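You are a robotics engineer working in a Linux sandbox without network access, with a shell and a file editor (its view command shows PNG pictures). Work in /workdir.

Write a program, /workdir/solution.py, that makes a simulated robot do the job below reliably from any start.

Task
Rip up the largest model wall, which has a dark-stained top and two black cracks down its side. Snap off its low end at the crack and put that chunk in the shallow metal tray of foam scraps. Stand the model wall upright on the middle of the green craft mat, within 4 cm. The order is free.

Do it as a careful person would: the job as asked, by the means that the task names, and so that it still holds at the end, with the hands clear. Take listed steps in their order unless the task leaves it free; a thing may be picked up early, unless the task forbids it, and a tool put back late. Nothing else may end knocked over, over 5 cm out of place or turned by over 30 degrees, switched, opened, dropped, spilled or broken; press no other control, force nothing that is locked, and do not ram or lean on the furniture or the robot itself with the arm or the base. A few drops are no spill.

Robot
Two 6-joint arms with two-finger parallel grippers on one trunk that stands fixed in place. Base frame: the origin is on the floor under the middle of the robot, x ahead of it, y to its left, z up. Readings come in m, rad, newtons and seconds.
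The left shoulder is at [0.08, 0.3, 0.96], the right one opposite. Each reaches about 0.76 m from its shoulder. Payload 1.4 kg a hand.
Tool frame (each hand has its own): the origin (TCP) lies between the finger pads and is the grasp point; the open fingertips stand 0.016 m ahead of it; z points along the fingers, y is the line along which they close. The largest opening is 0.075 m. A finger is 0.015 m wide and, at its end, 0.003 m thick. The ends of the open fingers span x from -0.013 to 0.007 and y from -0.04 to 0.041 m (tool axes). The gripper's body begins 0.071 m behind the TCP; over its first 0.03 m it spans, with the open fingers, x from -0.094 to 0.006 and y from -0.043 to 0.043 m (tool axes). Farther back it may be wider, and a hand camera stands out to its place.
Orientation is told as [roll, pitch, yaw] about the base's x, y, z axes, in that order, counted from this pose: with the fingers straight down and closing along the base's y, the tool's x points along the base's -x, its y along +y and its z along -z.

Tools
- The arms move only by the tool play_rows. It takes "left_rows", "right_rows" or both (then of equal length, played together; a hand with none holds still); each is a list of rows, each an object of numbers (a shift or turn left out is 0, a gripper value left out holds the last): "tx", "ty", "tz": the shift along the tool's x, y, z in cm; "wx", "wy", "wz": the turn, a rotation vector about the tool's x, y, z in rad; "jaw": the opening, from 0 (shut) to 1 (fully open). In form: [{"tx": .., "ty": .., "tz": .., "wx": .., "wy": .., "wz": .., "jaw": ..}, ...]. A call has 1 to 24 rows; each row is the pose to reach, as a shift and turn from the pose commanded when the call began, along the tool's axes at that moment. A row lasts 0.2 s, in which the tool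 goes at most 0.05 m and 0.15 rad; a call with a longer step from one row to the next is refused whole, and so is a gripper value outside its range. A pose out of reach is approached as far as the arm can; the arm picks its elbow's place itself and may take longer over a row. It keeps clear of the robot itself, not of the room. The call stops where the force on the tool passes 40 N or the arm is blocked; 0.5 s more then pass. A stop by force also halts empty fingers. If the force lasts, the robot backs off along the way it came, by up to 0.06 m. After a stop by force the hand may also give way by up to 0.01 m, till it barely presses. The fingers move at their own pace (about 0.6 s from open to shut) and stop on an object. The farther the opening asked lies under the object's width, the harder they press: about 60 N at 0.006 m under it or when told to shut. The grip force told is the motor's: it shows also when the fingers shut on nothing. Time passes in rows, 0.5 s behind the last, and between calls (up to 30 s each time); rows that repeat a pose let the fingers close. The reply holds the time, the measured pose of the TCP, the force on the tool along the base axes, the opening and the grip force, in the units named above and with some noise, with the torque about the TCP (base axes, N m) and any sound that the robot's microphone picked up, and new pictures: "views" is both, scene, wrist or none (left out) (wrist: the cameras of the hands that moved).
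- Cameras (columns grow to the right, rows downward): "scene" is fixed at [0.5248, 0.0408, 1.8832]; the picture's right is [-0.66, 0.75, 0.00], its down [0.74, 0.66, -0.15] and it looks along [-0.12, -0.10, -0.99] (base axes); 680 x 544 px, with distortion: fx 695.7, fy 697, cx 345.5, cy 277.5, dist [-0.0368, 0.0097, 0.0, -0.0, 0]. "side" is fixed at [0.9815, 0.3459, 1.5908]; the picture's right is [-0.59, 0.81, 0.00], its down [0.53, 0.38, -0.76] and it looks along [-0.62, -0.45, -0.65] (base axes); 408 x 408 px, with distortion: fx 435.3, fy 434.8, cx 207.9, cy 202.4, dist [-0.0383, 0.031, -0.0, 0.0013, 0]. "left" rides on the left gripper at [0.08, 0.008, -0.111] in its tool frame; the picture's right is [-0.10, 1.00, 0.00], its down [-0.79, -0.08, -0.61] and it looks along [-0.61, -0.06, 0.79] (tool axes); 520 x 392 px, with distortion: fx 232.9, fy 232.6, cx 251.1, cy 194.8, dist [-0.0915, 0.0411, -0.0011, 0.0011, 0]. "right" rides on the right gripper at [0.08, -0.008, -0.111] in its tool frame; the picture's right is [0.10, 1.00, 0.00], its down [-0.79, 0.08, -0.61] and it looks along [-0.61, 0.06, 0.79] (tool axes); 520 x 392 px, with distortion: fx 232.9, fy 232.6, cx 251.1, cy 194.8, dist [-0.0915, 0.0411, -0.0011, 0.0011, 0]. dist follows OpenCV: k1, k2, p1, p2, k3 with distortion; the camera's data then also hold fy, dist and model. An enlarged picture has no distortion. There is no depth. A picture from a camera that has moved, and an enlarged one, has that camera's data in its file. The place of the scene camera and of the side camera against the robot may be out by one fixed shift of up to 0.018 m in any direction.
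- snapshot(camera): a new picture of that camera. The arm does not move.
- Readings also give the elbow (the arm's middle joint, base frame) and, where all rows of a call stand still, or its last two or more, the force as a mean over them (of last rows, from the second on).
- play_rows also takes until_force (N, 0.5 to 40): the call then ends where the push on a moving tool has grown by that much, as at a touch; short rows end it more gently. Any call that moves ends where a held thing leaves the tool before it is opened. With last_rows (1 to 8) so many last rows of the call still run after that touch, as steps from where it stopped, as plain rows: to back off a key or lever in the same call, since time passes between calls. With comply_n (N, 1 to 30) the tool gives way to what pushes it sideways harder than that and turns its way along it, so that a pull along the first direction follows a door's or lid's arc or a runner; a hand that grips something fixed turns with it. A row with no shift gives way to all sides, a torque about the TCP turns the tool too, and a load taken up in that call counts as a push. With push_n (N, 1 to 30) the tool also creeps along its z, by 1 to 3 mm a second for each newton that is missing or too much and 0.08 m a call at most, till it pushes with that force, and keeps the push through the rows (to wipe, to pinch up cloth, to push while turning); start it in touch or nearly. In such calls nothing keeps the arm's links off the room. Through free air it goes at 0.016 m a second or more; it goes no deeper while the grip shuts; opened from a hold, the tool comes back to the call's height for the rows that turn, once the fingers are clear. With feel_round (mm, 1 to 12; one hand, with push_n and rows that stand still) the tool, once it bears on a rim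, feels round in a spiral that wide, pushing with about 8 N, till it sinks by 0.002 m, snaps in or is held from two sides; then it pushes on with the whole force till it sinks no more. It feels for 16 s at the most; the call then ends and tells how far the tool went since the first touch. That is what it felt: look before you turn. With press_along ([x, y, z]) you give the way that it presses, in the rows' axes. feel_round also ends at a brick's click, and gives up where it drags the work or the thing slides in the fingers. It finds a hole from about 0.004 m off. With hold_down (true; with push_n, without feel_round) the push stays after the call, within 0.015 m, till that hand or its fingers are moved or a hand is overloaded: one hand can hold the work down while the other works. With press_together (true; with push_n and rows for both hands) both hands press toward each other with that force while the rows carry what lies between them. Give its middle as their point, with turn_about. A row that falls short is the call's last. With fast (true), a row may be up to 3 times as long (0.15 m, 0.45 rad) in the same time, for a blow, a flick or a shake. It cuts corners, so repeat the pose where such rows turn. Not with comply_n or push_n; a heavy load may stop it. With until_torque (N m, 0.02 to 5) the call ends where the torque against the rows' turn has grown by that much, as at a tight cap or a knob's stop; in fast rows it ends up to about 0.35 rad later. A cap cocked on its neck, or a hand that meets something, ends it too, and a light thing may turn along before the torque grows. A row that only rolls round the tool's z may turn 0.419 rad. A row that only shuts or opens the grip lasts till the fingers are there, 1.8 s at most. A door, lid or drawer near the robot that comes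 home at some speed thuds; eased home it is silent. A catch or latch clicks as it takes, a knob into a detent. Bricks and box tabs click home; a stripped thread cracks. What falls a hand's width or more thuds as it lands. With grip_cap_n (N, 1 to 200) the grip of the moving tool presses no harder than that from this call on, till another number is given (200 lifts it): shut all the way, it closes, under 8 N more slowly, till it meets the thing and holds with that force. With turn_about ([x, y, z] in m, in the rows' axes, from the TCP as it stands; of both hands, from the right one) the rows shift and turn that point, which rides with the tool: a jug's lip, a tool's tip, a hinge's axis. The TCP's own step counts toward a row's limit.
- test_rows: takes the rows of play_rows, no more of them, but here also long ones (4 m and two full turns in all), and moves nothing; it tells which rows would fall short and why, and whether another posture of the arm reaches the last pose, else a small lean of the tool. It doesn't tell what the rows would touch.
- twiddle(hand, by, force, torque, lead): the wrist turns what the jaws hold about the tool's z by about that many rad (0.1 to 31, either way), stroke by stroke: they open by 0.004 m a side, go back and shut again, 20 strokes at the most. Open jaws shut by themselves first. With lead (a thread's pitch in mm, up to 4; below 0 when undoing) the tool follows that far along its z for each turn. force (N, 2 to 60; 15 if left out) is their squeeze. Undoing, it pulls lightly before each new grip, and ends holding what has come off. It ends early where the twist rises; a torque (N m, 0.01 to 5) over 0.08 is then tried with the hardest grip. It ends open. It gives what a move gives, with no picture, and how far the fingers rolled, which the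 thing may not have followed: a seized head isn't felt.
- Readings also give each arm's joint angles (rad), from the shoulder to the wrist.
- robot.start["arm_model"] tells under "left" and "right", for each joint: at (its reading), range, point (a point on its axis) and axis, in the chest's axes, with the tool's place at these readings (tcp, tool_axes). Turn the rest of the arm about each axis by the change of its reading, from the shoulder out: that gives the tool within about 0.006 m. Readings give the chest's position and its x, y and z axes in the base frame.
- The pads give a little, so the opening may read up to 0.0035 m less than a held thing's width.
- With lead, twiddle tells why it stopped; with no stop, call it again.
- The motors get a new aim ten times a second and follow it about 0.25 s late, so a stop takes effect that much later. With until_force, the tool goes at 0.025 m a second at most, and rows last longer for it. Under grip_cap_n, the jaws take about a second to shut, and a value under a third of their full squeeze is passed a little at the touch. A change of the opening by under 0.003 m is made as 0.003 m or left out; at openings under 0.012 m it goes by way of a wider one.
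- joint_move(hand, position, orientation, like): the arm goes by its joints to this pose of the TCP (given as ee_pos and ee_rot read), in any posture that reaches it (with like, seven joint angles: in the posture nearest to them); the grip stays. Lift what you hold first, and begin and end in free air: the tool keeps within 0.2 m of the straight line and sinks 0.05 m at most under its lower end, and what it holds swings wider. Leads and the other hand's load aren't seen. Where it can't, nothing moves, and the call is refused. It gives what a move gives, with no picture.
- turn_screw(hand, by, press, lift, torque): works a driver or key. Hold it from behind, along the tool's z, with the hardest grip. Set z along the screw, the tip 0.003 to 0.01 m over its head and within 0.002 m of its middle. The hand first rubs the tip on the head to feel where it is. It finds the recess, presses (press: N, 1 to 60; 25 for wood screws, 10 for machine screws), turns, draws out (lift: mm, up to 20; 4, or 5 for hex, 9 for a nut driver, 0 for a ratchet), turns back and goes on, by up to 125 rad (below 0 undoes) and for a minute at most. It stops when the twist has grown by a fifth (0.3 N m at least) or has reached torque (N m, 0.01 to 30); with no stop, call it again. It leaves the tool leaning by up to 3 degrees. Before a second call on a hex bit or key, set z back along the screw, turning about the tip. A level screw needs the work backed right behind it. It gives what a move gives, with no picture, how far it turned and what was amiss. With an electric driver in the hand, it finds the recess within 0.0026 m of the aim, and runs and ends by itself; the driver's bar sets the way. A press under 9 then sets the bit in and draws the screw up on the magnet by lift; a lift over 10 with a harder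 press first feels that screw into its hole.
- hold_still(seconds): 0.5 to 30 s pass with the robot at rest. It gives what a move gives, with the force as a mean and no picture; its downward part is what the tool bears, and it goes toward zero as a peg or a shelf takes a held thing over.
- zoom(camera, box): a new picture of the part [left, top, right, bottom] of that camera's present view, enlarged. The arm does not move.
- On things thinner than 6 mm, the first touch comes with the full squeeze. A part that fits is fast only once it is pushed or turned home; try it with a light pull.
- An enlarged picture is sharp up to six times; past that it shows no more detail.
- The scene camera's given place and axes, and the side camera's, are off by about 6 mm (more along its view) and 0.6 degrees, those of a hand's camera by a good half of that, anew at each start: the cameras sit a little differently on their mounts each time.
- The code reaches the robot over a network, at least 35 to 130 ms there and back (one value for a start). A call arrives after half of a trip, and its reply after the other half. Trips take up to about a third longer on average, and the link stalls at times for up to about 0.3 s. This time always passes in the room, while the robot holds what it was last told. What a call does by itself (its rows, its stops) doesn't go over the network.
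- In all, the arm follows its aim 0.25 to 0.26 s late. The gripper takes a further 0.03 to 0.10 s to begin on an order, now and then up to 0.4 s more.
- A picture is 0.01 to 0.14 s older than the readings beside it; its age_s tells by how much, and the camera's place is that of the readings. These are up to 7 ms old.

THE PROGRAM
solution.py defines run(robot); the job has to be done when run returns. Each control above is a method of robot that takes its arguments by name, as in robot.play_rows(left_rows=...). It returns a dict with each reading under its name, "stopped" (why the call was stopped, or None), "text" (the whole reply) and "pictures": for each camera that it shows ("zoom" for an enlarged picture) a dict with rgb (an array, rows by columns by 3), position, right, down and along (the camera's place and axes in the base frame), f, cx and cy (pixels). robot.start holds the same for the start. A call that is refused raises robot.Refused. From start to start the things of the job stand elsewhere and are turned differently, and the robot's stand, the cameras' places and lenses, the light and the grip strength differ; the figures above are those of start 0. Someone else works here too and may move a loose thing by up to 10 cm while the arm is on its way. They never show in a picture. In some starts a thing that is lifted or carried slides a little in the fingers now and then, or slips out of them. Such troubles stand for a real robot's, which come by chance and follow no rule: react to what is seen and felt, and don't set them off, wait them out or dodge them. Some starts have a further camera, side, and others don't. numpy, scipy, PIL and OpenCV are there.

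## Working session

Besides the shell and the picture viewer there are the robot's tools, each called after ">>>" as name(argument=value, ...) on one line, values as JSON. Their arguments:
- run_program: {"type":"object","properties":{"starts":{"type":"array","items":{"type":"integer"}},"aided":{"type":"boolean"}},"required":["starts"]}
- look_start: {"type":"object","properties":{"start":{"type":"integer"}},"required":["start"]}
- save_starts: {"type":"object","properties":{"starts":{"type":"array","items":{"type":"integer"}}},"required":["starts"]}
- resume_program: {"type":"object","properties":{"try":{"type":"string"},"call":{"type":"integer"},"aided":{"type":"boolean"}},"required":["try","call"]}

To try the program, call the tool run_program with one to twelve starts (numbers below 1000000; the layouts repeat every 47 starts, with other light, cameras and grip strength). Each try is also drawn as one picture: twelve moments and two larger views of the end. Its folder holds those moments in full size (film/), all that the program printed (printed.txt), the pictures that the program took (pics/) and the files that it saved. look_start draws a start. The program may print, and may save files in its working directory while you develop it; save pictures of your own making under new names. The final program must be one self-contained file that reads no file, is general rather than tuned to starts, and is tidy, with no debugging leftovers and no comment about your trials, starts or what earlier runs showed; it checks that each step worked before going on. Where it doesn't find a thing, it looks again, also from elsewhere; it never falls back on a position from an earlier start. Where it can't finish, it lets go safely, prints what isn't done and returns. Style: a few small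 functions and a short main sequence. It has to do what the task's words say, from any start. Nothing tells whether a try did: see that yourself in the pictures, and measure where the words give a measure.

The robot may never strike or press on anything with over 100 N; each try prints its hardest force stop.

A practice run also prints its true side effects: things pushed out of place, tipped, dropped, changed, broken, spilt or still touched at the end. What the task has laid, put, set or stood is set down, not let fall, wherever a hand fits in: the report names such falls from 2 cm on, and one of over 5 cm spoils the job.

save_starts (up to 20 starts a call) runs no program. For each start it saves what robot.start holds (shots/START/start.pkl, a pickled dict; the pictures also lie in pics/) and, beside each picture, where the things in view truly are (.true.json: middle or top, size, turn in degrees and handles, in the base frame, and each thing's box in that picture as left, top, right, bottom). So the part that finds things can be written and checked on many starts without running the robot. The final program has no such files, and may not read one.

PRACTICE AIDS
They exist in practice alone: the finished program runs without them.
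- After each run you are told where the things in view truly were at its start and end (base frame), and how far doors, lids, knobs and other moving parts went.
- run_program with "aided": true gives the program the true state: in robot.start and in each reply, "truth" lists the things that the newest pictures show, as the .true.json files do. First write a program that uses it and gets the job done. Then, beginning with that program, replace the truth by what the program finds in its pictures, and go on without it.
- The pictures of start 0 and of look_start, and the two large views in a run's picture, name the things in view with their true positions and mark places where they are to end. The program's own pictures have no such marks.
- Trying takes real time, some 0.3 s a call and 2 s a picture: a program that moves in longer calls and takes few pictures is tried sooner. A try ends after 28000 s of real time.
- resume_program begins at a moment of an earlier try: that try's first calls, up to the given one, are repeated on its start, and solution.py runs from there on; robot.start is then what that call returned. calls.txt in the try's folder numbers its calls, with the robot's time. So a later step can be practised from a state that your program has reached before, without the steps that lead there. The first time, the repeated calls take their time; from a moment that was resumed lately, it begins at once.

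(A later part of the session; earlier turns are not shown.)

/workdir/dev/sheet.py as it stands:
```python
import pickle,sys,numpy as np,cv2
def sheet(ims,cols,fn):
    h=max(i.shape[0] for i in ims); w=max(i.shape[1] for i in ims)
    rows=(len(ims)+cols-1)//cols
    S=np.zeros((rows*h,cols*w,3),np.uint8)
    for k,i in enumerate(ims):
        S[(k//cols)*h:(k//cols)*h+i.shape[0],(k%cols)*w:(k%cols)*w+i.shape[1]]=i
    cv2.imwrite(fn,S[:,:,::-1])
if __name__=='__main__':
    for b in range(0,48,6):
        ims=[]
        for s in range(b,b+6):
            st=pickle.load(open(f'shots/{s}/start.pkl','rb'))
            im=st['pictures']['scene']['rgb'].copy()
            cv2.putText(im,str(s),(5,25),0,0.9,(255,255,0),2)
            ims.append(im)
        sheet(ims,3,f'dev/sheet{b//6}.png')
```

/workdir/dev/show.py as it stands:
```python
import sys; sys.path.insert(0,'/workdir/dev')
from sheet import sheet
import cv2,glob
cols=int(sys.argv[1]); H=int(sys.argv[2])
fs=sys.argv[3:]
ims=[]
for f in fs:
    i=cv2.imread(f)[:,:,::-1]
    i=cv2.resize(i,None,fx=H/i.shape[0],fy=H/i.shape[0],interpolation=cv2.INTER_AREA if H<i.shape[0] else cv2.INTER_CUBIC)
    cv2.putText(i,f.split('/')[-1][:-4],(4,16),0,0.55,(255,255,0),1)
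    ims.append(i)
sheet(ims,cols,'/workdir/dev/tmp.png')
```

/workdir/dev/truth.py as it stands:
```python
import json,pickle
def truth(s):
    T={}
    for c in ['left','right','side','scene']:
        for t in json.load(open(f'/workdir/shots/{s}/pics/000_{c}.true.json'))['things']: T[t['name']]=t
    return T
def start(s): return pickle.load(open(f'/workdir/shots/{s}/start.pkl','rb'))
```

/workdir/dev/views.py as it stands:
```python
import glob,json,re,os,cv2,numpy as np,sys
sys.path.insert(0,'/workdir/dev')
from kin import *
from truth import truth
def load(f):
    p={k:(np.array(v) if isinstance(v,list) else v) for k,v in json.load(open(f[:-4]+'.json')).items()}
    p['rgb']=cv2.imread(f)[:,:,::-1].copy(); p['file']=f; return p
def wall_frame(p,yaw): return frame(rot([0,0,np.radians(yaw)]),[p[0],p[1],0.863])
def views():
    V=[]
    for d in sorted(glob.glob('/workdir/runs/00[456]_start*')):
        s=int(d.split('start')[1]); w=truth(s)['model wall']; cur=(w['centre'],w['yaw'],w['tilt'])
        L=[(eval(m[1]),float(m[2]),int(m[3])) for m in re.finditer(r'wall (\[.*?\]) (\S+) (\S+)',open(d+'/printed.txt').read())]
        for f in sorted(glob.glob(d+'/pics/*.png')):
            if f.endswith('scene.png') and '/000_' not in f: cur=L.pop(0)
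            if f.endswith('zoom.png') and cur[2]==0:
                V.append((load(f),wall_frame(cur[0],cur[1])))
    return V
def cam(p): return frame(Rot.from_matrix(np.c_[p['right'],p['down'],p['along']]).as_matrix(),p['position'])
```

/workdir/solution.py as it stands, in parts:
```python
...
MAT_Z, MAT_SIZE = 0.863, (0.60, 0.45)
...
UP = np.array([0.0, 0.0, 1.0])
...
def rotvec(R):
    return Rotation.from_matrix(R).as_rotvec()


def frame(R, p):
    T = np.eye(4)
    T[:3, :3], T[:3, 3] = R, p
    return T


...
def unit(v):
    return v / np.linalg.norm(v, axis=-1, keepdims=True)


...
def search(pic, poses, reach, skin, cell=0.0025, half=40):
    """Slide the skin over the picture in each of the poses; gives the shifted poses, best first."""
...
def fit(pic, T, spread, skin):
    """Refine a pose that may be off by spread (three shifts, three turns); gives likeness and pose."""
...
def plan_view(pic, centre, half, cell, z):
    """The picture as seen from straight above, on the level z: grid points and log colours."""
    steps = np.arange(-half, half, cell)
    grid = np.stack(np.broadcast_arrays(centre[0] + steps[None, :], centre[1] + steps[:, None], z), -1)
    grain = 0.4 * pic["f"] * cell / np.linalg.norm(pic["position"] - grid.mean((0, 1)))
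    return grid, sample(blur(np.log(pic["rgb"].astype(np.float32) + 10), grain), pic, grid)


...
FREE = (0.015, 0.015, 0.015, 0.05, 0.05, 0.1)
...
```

```bash
cd /workdir; cat runs/008_start1/printed.txt; cat runs/008_start1/calls.txt | cut -c1-200; ls runs/008_start1 runs/008_start1/*/; cat shots/1/pics/000_scene.true.json | head -120
```

```text
mat 0.53 [ 600. -210.  863.] [ 0.   0.  97.5]
tray 0.97 [480. 170. 879.] [0. 0. 8.]
wall 0.97 [ 567.6 -137.3  863.2] [ 1.000e-01  3.000e-01 -1.042e+02]
wrist 0.91 [ 576.9 -120.3  864.5] [   0.7    3.  -105.3]
grip 0.0362 [-0.001  -0.0012 -0.0036]
   truth held cracked wall end [0.592, -0.066, 0.88] -106.0 0
   truth held model wall [0.574, -0.128, 0.895] -106.0 0
   truth at spot cracked wall end [0.465, -0.069, 0.88] -83.0 1
   truth at spot model wall [0.473, -0.132, 0.896] -83.0 1
by right [ 473.2 -126.9  860.3] [ -0.7  -0.3 -83.4]
slack 0.9693978060367556 0.7966371280921167 0.40988498555025
cal (np.float32(0.83928466), array([-0.0045 ,  0.00175, -0.00225]))
cal (np.float32(0.6423129), array([-0.00425,  0.002  , -0.00275]))
cal (np.float32(0.9153243), array([-0.0045 ,  0.00175, -0.00275]))
cal 0.9036477 [-0.0045   0.00175 -0.0025 ]
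left 0.87 [ 478.1 -148.4  878.1] [  3.1  -4.6 -81.3]
    rel [-113.1    4.1   96.4] [-3.   4.5 -2.4]
left 0.85 [ 478.1 -146.5  880.9] [  3.9  -5.1 -80.3]
    rel [-82.7   6.7  73. ] [-0.6  0.3 -1. ]
left 0.83 [ 475.  -149.8  880.8] [  2.9  -5.8 -81.2]
    rel [-83.3   3.4  52.2] [1.1 0.7 0.6]
left 0.82 [ 473.  -150.   881.3] [  2.3  -6.4 -81.9]
    rel [-77.7   1.8  36. ] [0.8 0.5 0.6]
left 0.84 [ 469.8 -149.5  881.5] [  1.4  -6.1 -83.3]
    rel [-73.6   1.5  19.8] [ 1.3 -0.5  1.3]
pinch 0.0363 0.0362 [-0.5, 1.0, 1.3] [5.2, -1.5, 1.1]
   truth pinched cracked wall end [0.465, -0.068, 0.88] -84.0 1
   truth pinched model wall [0.473, -0.132, 0.896] -83.0 1
5 0.0364 0.0362 [-6.9, 2.7, 0.2] [0.03, 0.09, 0.44] [4.6, 0.5, 0.3] [-0.06, -0.09, -0.32] [] [0.4 0.  2.2]
   truth bend cracked wall end [0.467, -0.067, 0.881] -86.0 1
   truth bend model wall [0.473, -0.131, 0.896] -84.0 2
10 0.0365 0.0362 [-6.8, 1.8, 0.3] [0.04, 0.1, 0.74] [3.8, 0.5, 0.9] [-0.08, -0.02, -0.62] [] [0.9 0.3 3.4]
   truth bend cracked wall end [0.469, -0.065, 0.882] -90.0 1
   truth bend model wall [0.473, -0.131, 0.897] -86.0 2
15 0.0367 0.0362 [-8.7, 2.5, 0.7] [0.14, 0.06, 0.77] [3.0, 1.9, 1.2] [-0.12, 0.03, -0.72] [] [1.  0.  2.8]
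   truth bend cracked wall end [0.47, -0.063, 0.882] -96.0 2
   truth bend model wall [0.473, -0.13, 0.897] -86.0 3
20 0.036 0.0362 [-7.4, 3.1, 0.4] [0.04, -0.05, 0.1] [4.9, -0.1, 1.1] [0.07, 0.01, 0.01] [] [ 1.  -1.2  1.2]
   truth bend cracked wall end [0.471, -0.061, 0.882] -103.0 1
   truth bend model wall [0.472, -0.13, 0.897] -84.0 1
25 0.036 0.0362 [2.7, -1.7, 0.7] [0.1, -0.03, 0.09] [4.1, 0.0, 1.0] [0.08, 0.1, -0.03] [] [ 0.4 -1.7  0.7]
   truth bend cracked wall end [0.473, -0.061, 0.883] -108.0 2
   truth bend model wall [0.472, -0.13, 0.896] -84.0 1
pulled 0.036 0.0362 [10.7, -5.4, 0.2]
   truth pulled cracked wall end [0.466, -0.035, 0.883] -109.0 3
   truth pulled model wall [0.472, -0.13, 0.896] -84.0 1
1 2.0 s play_rows
2 4.2 s play_rows
3 4.3 s snapshot
4 4.4 s snapshot
5 5.8 s snapshot
6 9.6 s play_rows
7 9.7 s snapshot
8 11.8 s play_rows
9 13.6 s play_rows
10 13.7 s snapshot
11 16.9 s play_rows
12 17.1 s snapshot
13 20.5 s play_rows
14 20.6 s snapshot
15 23.7 s snapshot
16 23.9 s zoom
17 25.3 s play_rows
18 26.2 s play_rows
19 27.0 s play_rows
20 27.1 s snapshot
21 27.3 s zoom
22 28.6 s play_rows
23 29.4 s play_rows
24 29.5 s snapshot
25 29.7 s zoom
26 30.7 s play_rows
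27 31.6 s play_rows
28 31.7 s snapshot
29 31.9 s zoom
30 32.9 s play_rows
31 33.8 s play_rows
32 33.9 s snapshot
33 34.1 s zoom
34 34.9 s play_rows
35 35.8 s play_rows
36 36.6 s play_rows
37 38.3 s play_rows
38 38.5 s zoom
39 38.6 s snapshot
40 38.8 s zoom
41 39.0 s zoom
42 40.0 s play_rows
43 40.2 s snapshot
44 41.2 s play_rows
45 41.3 s snapshot
46 42.4 s play_rows
47 42.5 s snapshot
48 43.6 s play_rows
49 43.7 s snapshot
50 44.7 s play_rows
51 44.9 s snapshot
52 46.3 s play_rows
53 46.4 s snapshot
54 46.6 s snapshot
runs/008_start1:
calls.txt
film
film.png
pics
printed.txt
solution.py

runs/008_start1/film/:
00_0s.png
01_4s.png
02_12s.png
03_14s.png
04_24s.png
05_29s.png
06_39s.png
07_40s.png
08_43s.png
09_44s.png
10_46s.png
11_47s.png

runs/008_start1/pics/:
000_left.json
000_left.png
000_right.json
000_right.png
000_scene.json
000_scene.png
000_side.json
000_side.png
003_left.json
003_left.png
004_scene.json
004_scene.png
005_scene.json
005_scene.png
007_right.json
007_right.png
011_scene.json
011_scene.png
013_scene.json
013_scene.png
015_left.json
015_left.png
016_left.json
016_left.png
018_zoom.json
018_zoom.png
022_left.json
022_left.png
023_zoom.json
023_zoom.png
027_left.json
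027_left.png
028_zoom.json
028_zoom.png
031_left.json
031_left.png
032_zoom.json
032_zoom.png
035_left.json
035_left.png
036_zoom.json
036_zoom.png
042_zoom.json
042_zoom.png
043_scene.json
043_scene.png
044_zoom.json
044_zoom.png
045_zoom.json
045_zoom.png
047_scene.json
047_scene.png
049_scene.json
049_scene.png
051_scene.json
051_scene.png
053_scene.json
053_scene.png
055_scene.json
055_scene.png
057_scene.json
057_scene.png
058_left.json
058_left.png
{"time_s": 0.0, "things": [{"name": "cracked wall end", "centre": [0.592, -0.066, 0.88], "size": [0.014, 0.037, 0.034], "yaw": -105.0, "tilt": 0, "foot_top_z": [0.863, 0.897], "box": [377, 213, 389, 244]}, {"name": "scrap tray", "centre": [0.488, 0.176, 0.871], "size": [0.12, 0.085, 0.022], "yaw": 7.0, "tilt": 0, "foot_top_z": [0.86, 0.882], "box": [182, 273, 260, 369]}, {"name": "model wall", "centre": [0.575, -0.128, 0.895], "size": [0.122, 0.037, 0.064], "yaw": -105.0, "tilt": 0, "foot_top_z": [0.863, 0.927], "box": [385, 206, 475, 253]}, {"name": "middle of the craft mat", "top": [0.612, -0.204, 0.863], "size": [0.11, 0.11], "yaw": 90.0}, {"name": "red paint brush", "centre": [0.409, -0.182, 0.867], "size": [0.18, 0.009, 0.009], "yaw": 91.0, "tilt": 9, "foot_top_z": [0.86, 0.874], "box": [423, 333, 542, 354]}, {"name": "black paint bottle", "centre": [0.45, 0.3, 0.909], "size": [0.036, 0.036, 0.098], "yaw": 65.0, "tilt": 0, "foot_top_z": [0.86, 0.958], "box": [109, 334, 146, 374]}, {"name": "lid", "centre": [0.45, 0.3, 0.953], "size": [0.024, 0.024, 0.016], "yaw": 65.0, "tilt": 0, "foot_top_z": [0.945, 0.961], "box": [109, 333, 123, 354]}, {"name": "white paint bottle", "centre": [0.458, 0.358, 0.909], "size": [0.036, 0.036, 0.098], "yaw": 77.0, "tilt": 0, "foot_top_z": [0.86, 0.958]}, {"name": "lid", "centre": [0.458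, 0.358, 0.953], "size": [0.024, 0.024, 0.016], "yaw": 77.0, "tilt": 0, "foot_top_z": [0.945, 0.961]}, {"name": "grey paint bottle", "centre": [0.45, 0.416, 0.909], "size": [0.036, 0.036, 0.098], "yaw": 89.0, "tilt": 0, "foot_top_z": [0.86, 0.958], "box": [11, 347, 45, 368]}, {"name": "foam offcut", "centre": [0.452, 0.181, 0.869], "size": [0.019, 0.017, 0.011], "yaw": -82.0, "tilt": 0, "foot_top_z": [0.864, 0.875], "box": [211, 340, 227, 354]}, {"name": "dryer speed switch", "centre": [0.537, -0.426, 0.91], "handles": [[0.537, -0.426, 0.911]], "moves": "slides", "axis": [-0.1, 0.98, -0.16], "now": 0.0, "shut_open": [0.0, 0.02]}, {"name": "lid", "centre": [0.45, 0.416, 0.953], "size": [0.024, 0.024, 0.016], "yaw": 89.0, "tilt": 0, "foot_top_z": [0.945, 0.961], "box": [6, 345, 30, 365]}, {"name": "foam offcut", "centre": [0.461, 0.153, 0.869], "size": [0.022, 0.014, 0.011], "yaw": -83.0, "tilt": 0, "foot_top_z": [0.864, 0.875], "box": [231, 331, 247, 345]}, {"name": "umber paint bottle", "centre": [0.458, 0.474, 0.909], "size": [0.036, 0.036, 0.098], "yaw": 101.0, "tilt": 0, "foot_top_z": [0.86, 0.958], "box": [-2, 352, 13, 386]}, {"name": "craft mat", "centre": [0.612, -0.204, 0.861], "size": [0.649, 0.518, 0.003], "yaw": 90.0, "tilt": 0, "foot_top_z": [0.86, 0.863], "box": [242, 45, 654, 410]}]}
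```

View /workdir/start0/pics/000_scene.png

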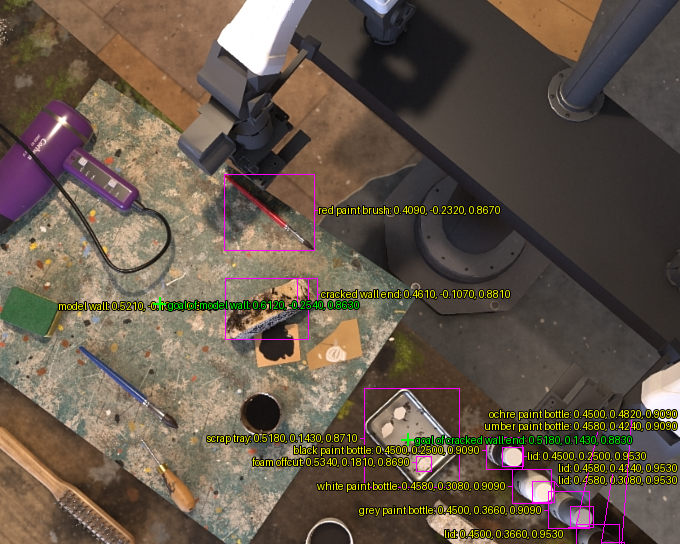

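```bash
cd /workdir; python3 dev/show.py 2 520 runs/008_start1/pics/057_scene.png runs/008_start1/pics/058_left.png runs/008_start1/pics/044_zoom.png runs/008_start1/pics/045_zoom.png; python3 - <<'E'
import pickle
s=pickle.load(open('shots/1/start.pkl','rb'))
print(s.keys()); print(s['text'][:1500])
print({k:v for k,v in s['pictures']['left'].items() if k!='rgb'})
E
```

```text
dict_keys(['stopped', 'text', 'time_s', 'left_ee_pos', 'left_ee_rot', 'left_force', 'left_moment', 'left_gripper_width', 'left_finger_force', 'left_joint angles', 'left_elbow', 'right_ee_pos', 'right_ee_rot', 'right_force', 'right_moment', 'right_gripper_width', 'right_finger_force', 'right_joint angles', 'right_elbow', 'chest position', 'chest axes', 'pictures', 'arm_model'])
time_s: 0.0
left_ee_pos: [0.3074, 0.3009, 0.8862]
left_ee_rot: [-0.005, -0.009, 0.002]
left_force: [0.2, 0.1, -0.1]
left_moment: [0.01, -0.04, -0.02]
left_gripper_width: 0.075
left_finger_force: 0.1
left_joint angles: [-0.007, 0.134, 0.0, 2.061, 0.935, 1.566, -0.005]
left_elbow: [0.1159, 0.3, 1.2221]
right_ee_pos: [0.3979, -0.2972, 0.8855]
right_ee_rot: [0.01, -0.005, 0.011]
right_force: [-0.9, 0.6, -0.6]
right_moment: [0.02, 0.0, -0.02]
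right_gripper_width: 0.075
right_finger_force: 0.0
right_joint angles: [0.005, 0.464, 0.0, 1.627, 1.044, 1.56, -0.005]
right_elbow: [0.1981, -0.299, 1.196]
chest position: [-0.0001, 0.0001, 0.9599]
chest axes: [[1.0, 0.0, 0.0], [0.0, 1.0, 0.0], [0.0, 0.0, 1.0]]
{'position': array([0.2266, 0.3085, 0.9952]), 'right': array([ 0.0965,  0.9953, -0.0041]), 'down': array([ 0.7809, -0.0731,  0.6203]), 'along': array([ 0.6171, -0.0631, -0.7843]), 'f': 232.9, 'cx': 251.1, 'cy': 194.8, 'fy': 232.6, 'dist': array([-0.0915,  0.0411, -0.0011,  0.0011,  0.    ]), 'model': 'radial', 'age_s': 0.043}
```

View /workdir/dev/tmp.png

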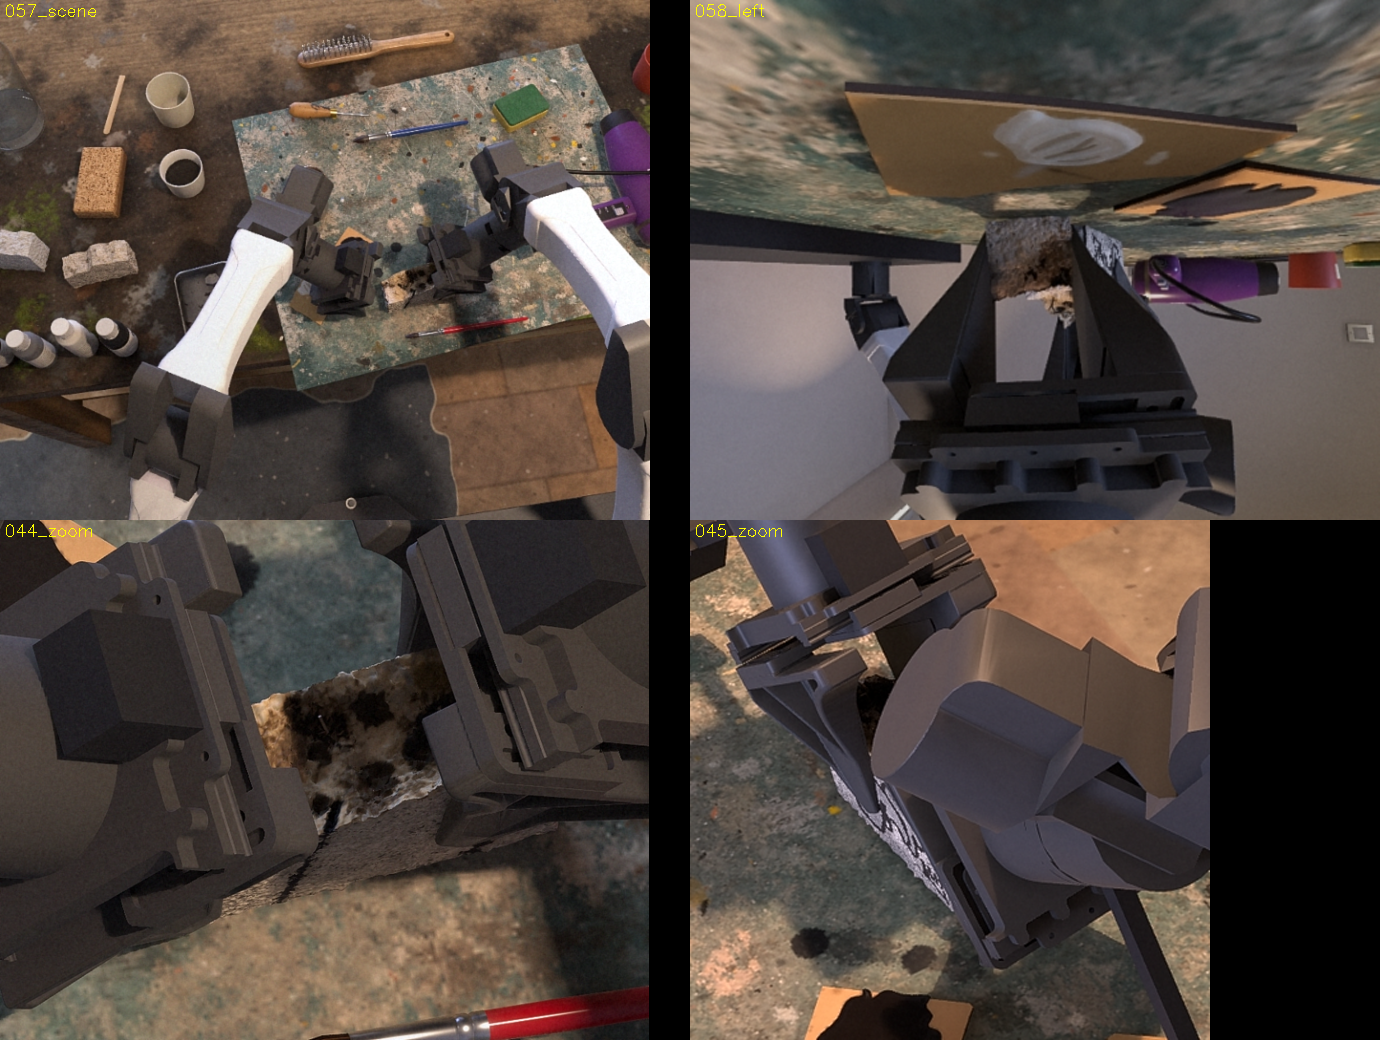

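```bash
cd /workdir; cat > dev/t_off.py <<'E'
import json,sys,numpy as np
sys.path.insert(0,'dev')
from truth import *
names={}
for s in range(47):
    th=[]
    for c in ['scene','side','left','right']:
        for t in json.load(open(f'shots/{s}/pics/000_{c}.true.json'))['things']:
            if not any(t['name']==u['name'] and t.get('centre')==u.get('centre') for u in th): th.append(t)
    T={t['name']:t for t in th}
    m=np.array(T['middle of the craft mat']['top']); tr=T['scrap tray']; a=np.radians(tr['yaw'])
    R=np.array([[np.cos(a),np.sin(a)],[-np.sin(a),np.cos(a)]])
    o=[(tuple((R@(np.array(t['centre'])-tr['centre'])[:2]*1e3).round().astype(int).tolist()),tuple(int(v*1e3) for v in t['size']),(t['yaw']-tr['yaw'])%180) for t in th if t['name']=='foam offcut']
    if s<24: print(s,(np.array(tr['centre'])-m)[:2].round(3),tr['yaw'],sorted(o))
    for t in th:
        if 'centre' in t and t['name'] not in('foam offcut','scrap tray','model wall','cracked wall end','lid'):
            names.setdefault(t['name'],set()).add((tuple((np.array(t['centre'])-m)[:2].round(2).tolist()),tuple(t.get('size',()))))
for k,v in names.items(): print(k,v)
E
python3 dev/t_off.py
```

```text
0 [-0.094  0.397] 83.0 [((40, -11), (21, 16, 11), 90.0)]
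1 [-0.124  0.38 ] 7.0 [((-35, 9), (19, 17, 11), 91.0), ((-30, -20), (22, 14, 11), 90.0)]
2 [-0.079  0.377] -9.0 [((-36, 9), (19, 17, 11), 90.0)]
3 [-0.077  0.41 ] -179.0 []
4 [-0.072  0.405] -22.0 [((-57, -152), (8, 4, 3), 162.0), ((-36, 10), (19, 17, 11), 90.0), ((-30, -20), (22, 14, 11), 90.0), ((40, -11), (21, 16, 11), 90.0)]
5 [-0.092  0.384] 180.0 [((-30, -20), (22, 14, 11), 90.0), ((40, -11), (21, 16, 11), 90.0)]
6 [-0.088  0.379] -11.0 [((-75, -109), (8, 4, 3), 151.0), ((-36, 10), (19, 17, 11), 90.0), ((-30, -20), (22, 14, 11), 90.0), ((40, -11), (21, 16, 11), 90.0)]
7 [-0.077  0.396] 6.0 [((-35, 10), (19, 17, 11), 90.0), ((-30, -20), (22, 14, 11), 90.0)]
8 [-0.139  0.394] -75.0 [((-35, 11), (19, 17, 11), 90.0), ((-30, -20), (22, 14, 11), 90.0), ((40, -11), (21, 16, 11), 90.0)]
9 [-0.046  0.395] 167.0 [((40, -11), (21, 16, 11), 90.0)]
10 [-0.053  0.407] -87.0 [((-30, -19), (22, 14, 11), 90.0)]
11 [-0.066  0.401] -178.0 [((40, -11), (21, 16, 11), 90.0)]
12 [-0.13   0.394] 35.0 [((-36, 10), (19, 17, 11), 90.0), ((-30, -19), (22, 14, 11), 90.0)]
13 [-0.045  0.411] 11.0 [((-158, -97), (8, 4, 3), 129.0), ((-36, 10), (19, 17, 11), 90.0), ((-30, -20), (22, 14, 11), 90.0), ((39, -12), (21, 16, 11), 90.0)]
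14 [-0.028  0.382] 8.0 []
15 [-0.092  0.384] 180.0 [((-35, 10), (19, 17, 11), 90.0), ((-30, -20), (22, 14, 11), 90.0), ((40, -11), (21, 16, 11), 90.0), ((90, 98), (8, 4, 3), 140.0)]
16 [-0.079  0.382] -3.0 [((-36, 10), (19, 17, 11), 90.0)]
17 [-0.069  0.395] 16.0 []
18 [-0.059  0.404] -82.0 [((-30, -20), (22, 14, 11), 90.0)]
19 [-0.072  0.397] -81.0 [((-30, -19), (22, 14, 11), 90.0)]
20 [-0.092  0.384] 180.0 [((-30, -20), (22, 14, 11), 90.0), ((40, -11), (21, 16, 11), 90.0)]
21 [-0.152  0.397] 161.0 [((-35, 10), (19, 17, 11), 90.0), ((-30, -20), (22, 14, 11), 90.0), ((40, -11), (21, 16, 11), 90.0)]
22 [-0.115  0.4  ] -173.0 [((40, -11), (21, 16, 11), 90.0)]
23 [-0.117  0.416] 177.0 [((-30, -20), (22, 14, 11), 90.0), ((40, -11), (21, 16, 11), 90.0)]
red paint brush {((-0.2, 0.02), (0.18, 0.009, 0.009))}
black paint bottle {((-0.16, 0.5), (0.036, 0.036, 0.098))}
white paint bottle {((-0.15, 0.56), (0.036, 0.036, 0.098))}
grey paint bottle {((-0.16, 0.62), (0.036, 0.036, 0.098))}
umber paint bottle {((-0.15, 0.68), (0.036, 0.036, 0.098))}
ochre paint bottle {((-0.16, 0.74), (0.036, 0.036, 0.098))}
dryer speed switch {((-0.08, -0.22), ()), ((-0.07, -0.22), ())}
craft mat {((0.0, 0.0), (0.649, 0.518, 0.003))}
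dryer heat switch {((-0.08, -0.17), ())}
square palette {((-0.06, 0.17), (0.082, 0.085, 0.002))}
small model wall {((-0.04, 0.53), (0.096, 0.032, 0.058))}
hair dryer {((-0.03, -0.22), (0.208, 0.204, 0.077))}
long palette {((-0.12, 0.24), (0.064, 0.103, 0.002))}
```

```bash
cd /workdir; cat > dev/t_plan.py <<'E'
import sys,numpy as np,cv2
sys.path.insert(0,'dev'); sys.path.insert(0,'.')
from truth import *
from solution import *
ims=[]
for s in range(0,40):
    st=start(s); T=truth(s); pic=st['pictures']['scene']
    m=np.array(T['middle of the craft mat']['top'])
    g,v=plan_view(pic,m[:2]+[0,0.16],0.45,0.001,MAT_Z)
    v=np.exp(v)-10
    if ims:
        a=np.nan_to_num(ims[0][250:650,300:650].mean(-1),nan=100).astype(np.float32); b=np.nan_to_num(v.mean(-1),nan=100).astype(np.float32)
        r=cv2.matchTemplate(b[210:690,260:690],a,cv2.TM_CCOEFF_NORMED); i,j=np.unravel_index(r.argmax(),r.shape)
        sh.append((i-40,j-40)); v=np.roll(v,(40-i,40-j),(0,1))
    else: sh=[(0,0)]
    ims.append(v)
d=np.mean(sh,0).round().astype(int); print(d)
M=np.roll(np.nan_to_num(np.nanmedian(ims,0)),d,(0,1))
M=np.clip(M*1.3,0,255).astype(np.uint8)[:,150:750].copy()
for k in range(-3,4):
    cv2.line(M,(300+k*100,0),(300+k*100,900),(255,255,0),1); cv2.putText(M,f'x{k/10}',(302+k*100,12),0,.4,(255,255,255),1)
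for k in range(-2,7):
    cv2.line(M,(0,290+k*100),(600,290+k*100),(255,255,0),1); cv2.putText(M,f'y{k/10}',(2,288+k*100),0,.4,(255,255,255),1)
cv2.imwrite('dev/tmp.png',cv2.resize(M,None,fx=1.3,fy=1.3)[:,:,::-1])
E
python3 dev/t_plan.py 2>&1 | grep -v Warn
```

```text
[-14   3]
```

View /workdir/dev/tmp.png

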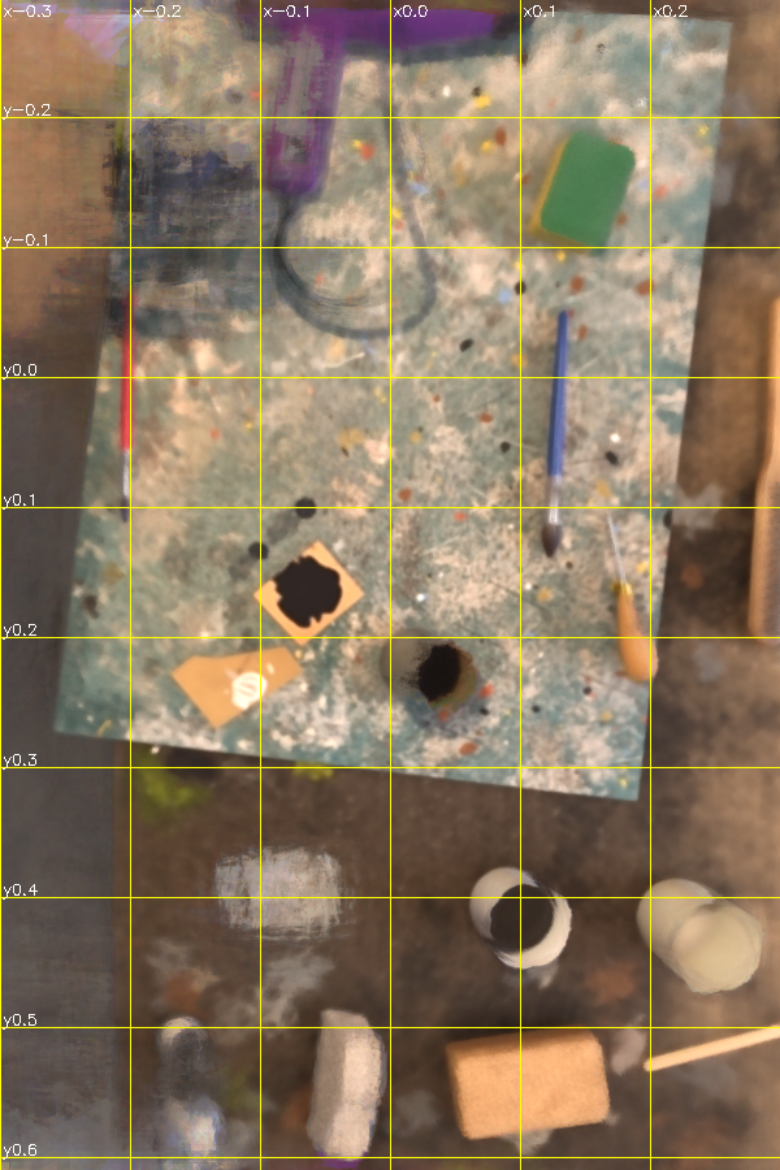

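```bash
cd /workdir; ls runs/00[4567]*/pics | grep -v json | tr '\n' ' ' | cut -c1-2500; echo; cat > dev/t_patch.py <<'E'
import sys,glob,time,numpy as np,cv2
sys.path.insert(0,'dev'); sys.path.insert(0,'.')
from views import load
from solution import *
def patch(pic,centre,half=0.06,cell=0.002):
    grid,view=plan_view(pic,centre,half,cell,centre[2])
    return grid-centre, UP, np.nan_to_num(view.mean(-1),nan=np.nanmean(view))
for d in sorted(glob.glob('runs/00[68]_*')):
    fs=sorted(glob.glob(d+'/pics/*.png')); scene=None
    for f in fs:
        if f.endswith('scene.png') and (scene is None or '/000' in scene['file']): scene=load(f)
    for f in fs:
        if (f.endswith('right.png') or f.endswith('left.png')) and '/000' not in f:
            pic=load(f)
            way=unit(pic['along']-0.45*pic['down']); c=pic['position']+way*(MAT_Z-pic['position'][2])/way[2]
            t=time.time(); sk=patch(scene,c)
            T=search(pic,[frame(np.eye(3),c)],0.05,sk)[0]
            s,V=fit(pic,T,FREE,sk)
            print(f[5:],f'h={pic["position"][2]-MAT_Z:.2f} s={s:.2f}',((T[:3,3]-c)*1e3).round(),((V[:3,3]-c)*1e3).round(),np.degrees(rotvec(V[:3,:3])).round(1),f'{time.time()-t:.1f}s')
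E
python3 dev/t_patch.py
```

```text
runs/004_start1/pics: 000_left.png 000_right.png 000_scene.png 000_side.png 001_zoom.png 002_zoom.png  runs/004_start4/pics: 000_left.png 000_right.png 000_scene.png 000_side.png 001_zoom.png 002_zoom.png  runs/005_start21/pics: 000_left.png 000_right.png 000_scene.png 000_side.png 003_zoom.png 004_zoom.png 005_left.png 007_zoom.png 009_right.png 011_zoom.png 012_right.png 013_zoom.png 014_right.png 015_zoom.png  runs/006_start1/pics: 000_left.png 000_right.png 000_scene.png 000_side.png 006_scene.png 007_zoom.png 008_zoom.png 009_right.png 010_zoom.png 011_scene.png 013_right.png 014_right.png 015_scene.png 017_scene.png 018_right.png 019_scene.png 021_scene.png 026_scene.png 027_zoom.png 028_zoom.png  runs/006_start11/pics: 000_left.png 000_right.png 000_scene.png 000_side.png 006_scene.png 007_zoom.png 008_zoom.png 009_right.png 010_zoom.png 011_scene.png 013_right.png 014_right.png 015_scene.png 017_scene.png 018_right.png 019_scene.png 021_scene.png 025_scene.png 026_zoom.png 027_zoom.png 028_right.png 029_zoom.png 030_scene.png 032_right.png 033_right.png 034_scene.png 036_scene.png 037_right.png 038_scene.png 040_scene.png 044_scene.png 045_zoom.png 046_zoom.png 047_right.png 048_zoom.png 049_scene.png 051_right.png 052_right.png 053_scene.png 055_scene.png 056_right.png 057_scene.png 059_scene.png 064_scene.png 065_zoom.png 066_zoom.png  runs/006_start17/pics: 000_left.png 000_right.png 000_scene.png 000_side.png 006_scene.png 007_zoom.png 008_zoom.png 009_right.png 010_zoom.png 011_scene.png 013_right.png 014_right.png 015_scene.png 017_scene.png 018_right.png 019_scene.png 021_scene.png 026_scene.png 027_zoom.png 028_zoom.png 029_right.png 031_zoom.png 032_scene.png 034_right.png 035_right.png 036_scene.png 038_scene.png 039_right.png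 040_scene.png 042_scene.png 047_scene.png 048_zoom.png 049_zoom.png 050_right.png 051_zoom.png 052_scene.png 054_right.png 055_right.png 056_scene.png 058_scene.png 059_right.png 060_scene.png 062_scene.png 067_scene.png 068_zoom.png 069_zoom.png  runs/006_start26/pics: 000_left.png 000_right.png 000_scene.png 000_side.png 006_scene.png 007_zoom.png 008_zoom.png 009_right.png 010_zoom.png 011_scene.png 013_right.png 014_right.png 015_scene.png 017_scene.png 018_right.png 019_scene.png 021_scene.png 026_scene.png 027_zoom.png 028_zoom.png 029_right.png 030_zoom.png 031_scene.png 033_right.png 034_right.png 035_scene.png 037_scene.png 038_right.png 039_scene.png 041_scene.png 046_scene.png 047_zoom.png 048_zoom.png  r

006_start1/pics/009_right.png h=0.16 s=0.36 [ 3. 30.  0.] [-5. 10. 13.] [7.1 3.4 4.1] 0.1s
006_start1/pics/013_right.png h=0.06 s=0.04 [ 93. 176.   0.] [ 83. 122.  28.] [  5.2 -13.4 -21.3] 0.1s
006_start1/pics/014_right.png h=0.06 s=0.39 [-28. -40.   0.] [-34. -39.   6.] [-10.5   4.9  -4.9] 0.2s
006_start1/pics/018_right.png h=0.10 s=0.61 [ 8. 18.  0.] [ 9. 13.  3.] [ 2.6  0.3 -0.7] 0.1s
006_start11/pics/009_right.png h=0.16 s=0.39 [ -6. -10.   0.] [-8. -8.  2.] [ 0.7  6.  -5. ] 0.1s
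006_start11/pics/013_right.png h=0.05 s=0.19 [ -17. -145.    0.] [ -31. -135.    4.] [  3.    0.8 -10.5] 0.2s
006_start11/pics/014_right.png h=0.05 s=0.19 [-34.  15.   0.] [-52.  31.  11.] [ 5.4 -5.7  5.1] 0.2s
006_start11/pics/018_right.png h=0.09 s=0.31 [-34.  29.   0.] [-37.  35.   8.] [-1.2 -6.5  3.8] 0.1s
006_start11/pics/028_right.png h=0.22 s=0.30 [-12. -10.   0.] [-12. -16.   3.] [ 4.4 -1.4  1.6] 0.1s
006_start11/pics/032_right.png h=0.12 s=0.37 [-10. -19.   0.] [-11. -16.  -7.] [3.3 3.6 0.9] 0.1s
006_start11/pics/033_right.png h=0.12 s=0.41 [-10. -19.   0.] [-11. -16.  -6.] [1.9 2.3 2. ] 0.1s
006_start11/pics/037_right.png h=0.17 s=0.54 [-12. -12.   0.] [ -8. -14.  -8.] [-4.5  2.3  0.6] 0.1s
006_start11/pics/047_right.png h=0.15 s=0.26 [-28. -47.   0.] [-14. -43. -14.] [11.9 -6.9 12.7] 0.1s
006_start11/pics/051_right.png h=0.06 s=0.44 [-7. -5.  0.] [-12.  -8.   4.] [-6.3  3.4 -9.6] 0.1s
006_start11/pics/052_right.png h=0.06 s=0.46 [-6. -7.  0.] [-9. -8.  2.] [-6.2  2.4 -9.6] 0.2s
006_start11/pics/056_right.png h=0.11 s=0.62 [-13. -22.   0.] [-10. -16.   3.] [ 2.6 -2.3  1. ] 0.2s
006_start17/pics/009_right.png h=0.13 s=0.30 [151.   8.   0.] [132.   5.   4.] [-2.8 -2.1 -9.3] 0.2s
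006_start17/pics/013_right.png h=0.04 s=0.42 [19. 36.  0.] [10. 32.  2.] [ 2.2  3.7 12.7] 0.1s
006_start17/pics/014_right.png h=0.04 s=0.34 [21. 33.  0.] [11. 30.  2.] [ 0.7  5.7 11.6] 0.1s
006_start17/pics/018_right.png h=0.09 s=0.31 [  8. -12.   0.] [ 10. -31.  -6.] [-0.2 -3.1  3.2] 0.1s
006_start17/pics/029_right.png h=0.23 s=0.27 [-13.   8.   0.] [-13.   6.   5.] [2.6 5.6 3.2] 0.1s
006_start17/pics/034_right.png h=0.12 s=0.44 [-14.   7.   0.] [-16.  19.  -7.] [-2.5 -1.  -0.9] 0.2s
006_start17/pics/035_right.png h=0.12 s=0.38 [-14.   7.   0.] [-15.  19.  -6.] [-2.2  0.2 -0.6] 0.2s
006_start17/pics/039_right.png h=0.17 s=0.44 [-2. 16.  0.] [ 0. 15. -5.] [-0.1  0.5 -0.7] 0.1s
006_start17/pics/050_right.png h=0.15 s=0.39 [ 2. 17.  0.] [-10.  10.   8.] [2.5 2.4 3.3] 0.1s
006_start17/pics/054_right.png h=0.06 s=0.58 [ 5. 23.  0.] [ 2. 21.  3.] [ 5.6 -4.4  1.9] 0.2s
006_start17/pics/055_right.png h=0.06 s=0.59 [ 5. 23.  0.] [ 2. 21.  3.] [ 5.4 -3.6  1.7] 0.1s
006_start17/pics/059_right.png h=0.11 s=0.56 [-14.   5.   0.] [-14.  25. -10.] [ 1.9 -0.5  2. ] 0.1s
006_start26/pics/009_right.png h=0.22 s=0.28 [-13.  24.   0.] [ -4.  18. -21.] [ 3.8 -5.   3.7] 0.1s
006_start26/pics/013_right.png h=0.12 s=0.31 [-14.  28.   0.] [ -9.  22. -17.] [ -3.6 -15.6   3.8] 0.1s
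006_start26/pics/014_right.png h=0.12 s=0.36 [-9. 29.  0.] [-6. 23. -8.] [ 2.7 -8.3  6.8] 0.1s
006_start26/pics/018_right.png h=0.16 s=0.49 [-11.  18.   0.] [-10.  19.  -1.] [-0.4 -1.8  2.3] 0.1s
006_start26/pics/029_right.png h=0.15 s=0.23 [-48.  -9.   0.] [-28.  -4. -16.] [-3.9  6.3 -0.3] 0.2s
006_start26/pics/033_right.png h=0.06 s=0.48 [-1. 29.  0.] [-3. 29.  1.] [  5.6 -17.6   5.4] 0.2s
006_start26/pics/034_right.png h=0.06 s=0.42 [-2.  5.  0.] [-1.  6. -0.] [ -3.2 -11.8  -2.2] 0.1s
006_start26/pics/038_right.png h=0.11 s=0.37 [-3. 20.  0.] [-3. -0.  9.] [-4.1 -6.  -1.1] 0.2s
006_start3/pics/009_right.png h=0.21 s=0.23 [46. 20.  0.] [45. 20.  5.] [ 8.8 -2.5  1.3] 0.1s
006_start3/pics/013_right.png h=0.13 s=0.30 [-45.  43.   0.] [-49.  49. -10.] [-8.3 -5.  -2.3] 0.2s
006_start3/pics/014_right.png h=0.13 s=0.23 [-45.  45.   0.] [-47.  40.  -8.] [ 4.  -6.3  4.5] 0.1s
006_start3/pics/018_right.png h=0.16 s=0.18 [-20.  -5.   0.] [-20.  -7.  -8.] [-9.5 -3.7 -2.6] 0.2s
006_start3/pics/029_right.png h=0.15 s=0.18 [30. 32.  0.] [28. 15.  8.] [ 5.3 -2.3 -3.5] 0.1s
006_start3/pics/033_right.png h=0.06 s=0.20 [-57.  47.   0.] [-48.  31.   7.] [ 0.4 -4.3  1.5] 0.1s
006_start3/pics/034_right.png h=0.06 s=0.24 [-11. -51.   0.] [ -0. -61.   8.] [-8.1  0.7  7.6] 0.2s
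006_start3/pics/038_right.png h=0.10 s=0.40 [-11.   2.   0.] [-11.  -2.   2.] [ 0.3 -3.3  1.7] 0.1s
006_start40/pics/009_right.png h=0.16 s=0.32 [ 17. -32.   0.] [ 10. -44.  10.] [2.5 4.4 0.5] 0.2s
006_start40/pics/013_right.png h=0.06 s=0.31 [-53. 109.   0.] [-43.  51.  16.] [-0.6  8.6  7.9] 0.2s
006_start40/pics/014_right.png h=0.06 s=0.33 [-40. 113.   0.] [-40. 121.   1.] [ 6.1 -2.6  1.5] 0.2s
006_start40/pics/018_right.png h=0.10 s=0.25 [20. 39.  0.] [17. 37.  3.] [7.1 3.3 7.3] 0.1s
006_start40/pics/029_right.png h=0.15 s=0.40 [32. 18.  0.] [18. 15.  5.] [ 2.6 -1.2  1.3] 0.1s
006_start40/pics/033_right.png h=0.06 s=0.35 [ 25. -12.   0.] [ 13. -13.   7.] [ 0.7 -8.7 -4.9] 0.1s
006_start40/pics/034_right.png h=0.06 s=0.36 [ 25. -12.   0.] [  9. -14.   9.] [ 1.1 -7.3 -5.2] 0.2s
006_start40/pics/038_right.png h=0.11 s=0.58 [9. 8. 0.] [8. 5. 5.] [ 1.   2.  -2.5] 0.2s
008_start1/pics/003_left.png h=0.24 s=0.33 [-14. -38.   0.] [ -5. -40. -12.] [-10.1  -2.2  -9. ] 0.1s
008_start1/pics/007_right.png h=0.15 s=0.36 [ 3. 31.  0.] [ 1. 25.  8.] [ 5.6 -3.7  6. ] 0.2s
008_start1/pics/015_left.png h=0.12 s=0.68 [ 23. -47.   0.] [ 18. -18.  10.] [-2.9 -5.7  2.4] 0.1s
008_start1/pics/016_left.png h=0.12 s=0.68 [ 23. -47.   0.] [ 18. -18.  10.] [-2.9 -5.8  2.5] 0.1s
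008_start1/pics/022_left.png h=0.09 s=0.31 [ 29. -69.   0.] [ 22. -17.  21.] [-0.7  3.8 -2.7] 0.2s
008_start1/pics/027_left.png h=0.07 s=0.34 [ 32. -67.   0.] [ 36. -72.  -3.] [ 3.6 -6.1 14.7] 0.2s
008_start1/pics/031_left.png h=0.05 s=0.19 [ 28. -64.   0.] [ 25. -55.   4.] [-0.4  0.6 -5.7] 0.2s
008_start1/pics/035_left.png h=0.04 s=0.15 [  54. -117.    0.] [ 45. -90.   6.] [-0.8 -1.  -2.6] 0.1s
008_start1/pics/058_left.png h=0.04 s=0.33 [  5. -19.   0.] [  3. -10.   3.] [ 3.6 -0.9 -6.7] 0.2s
```

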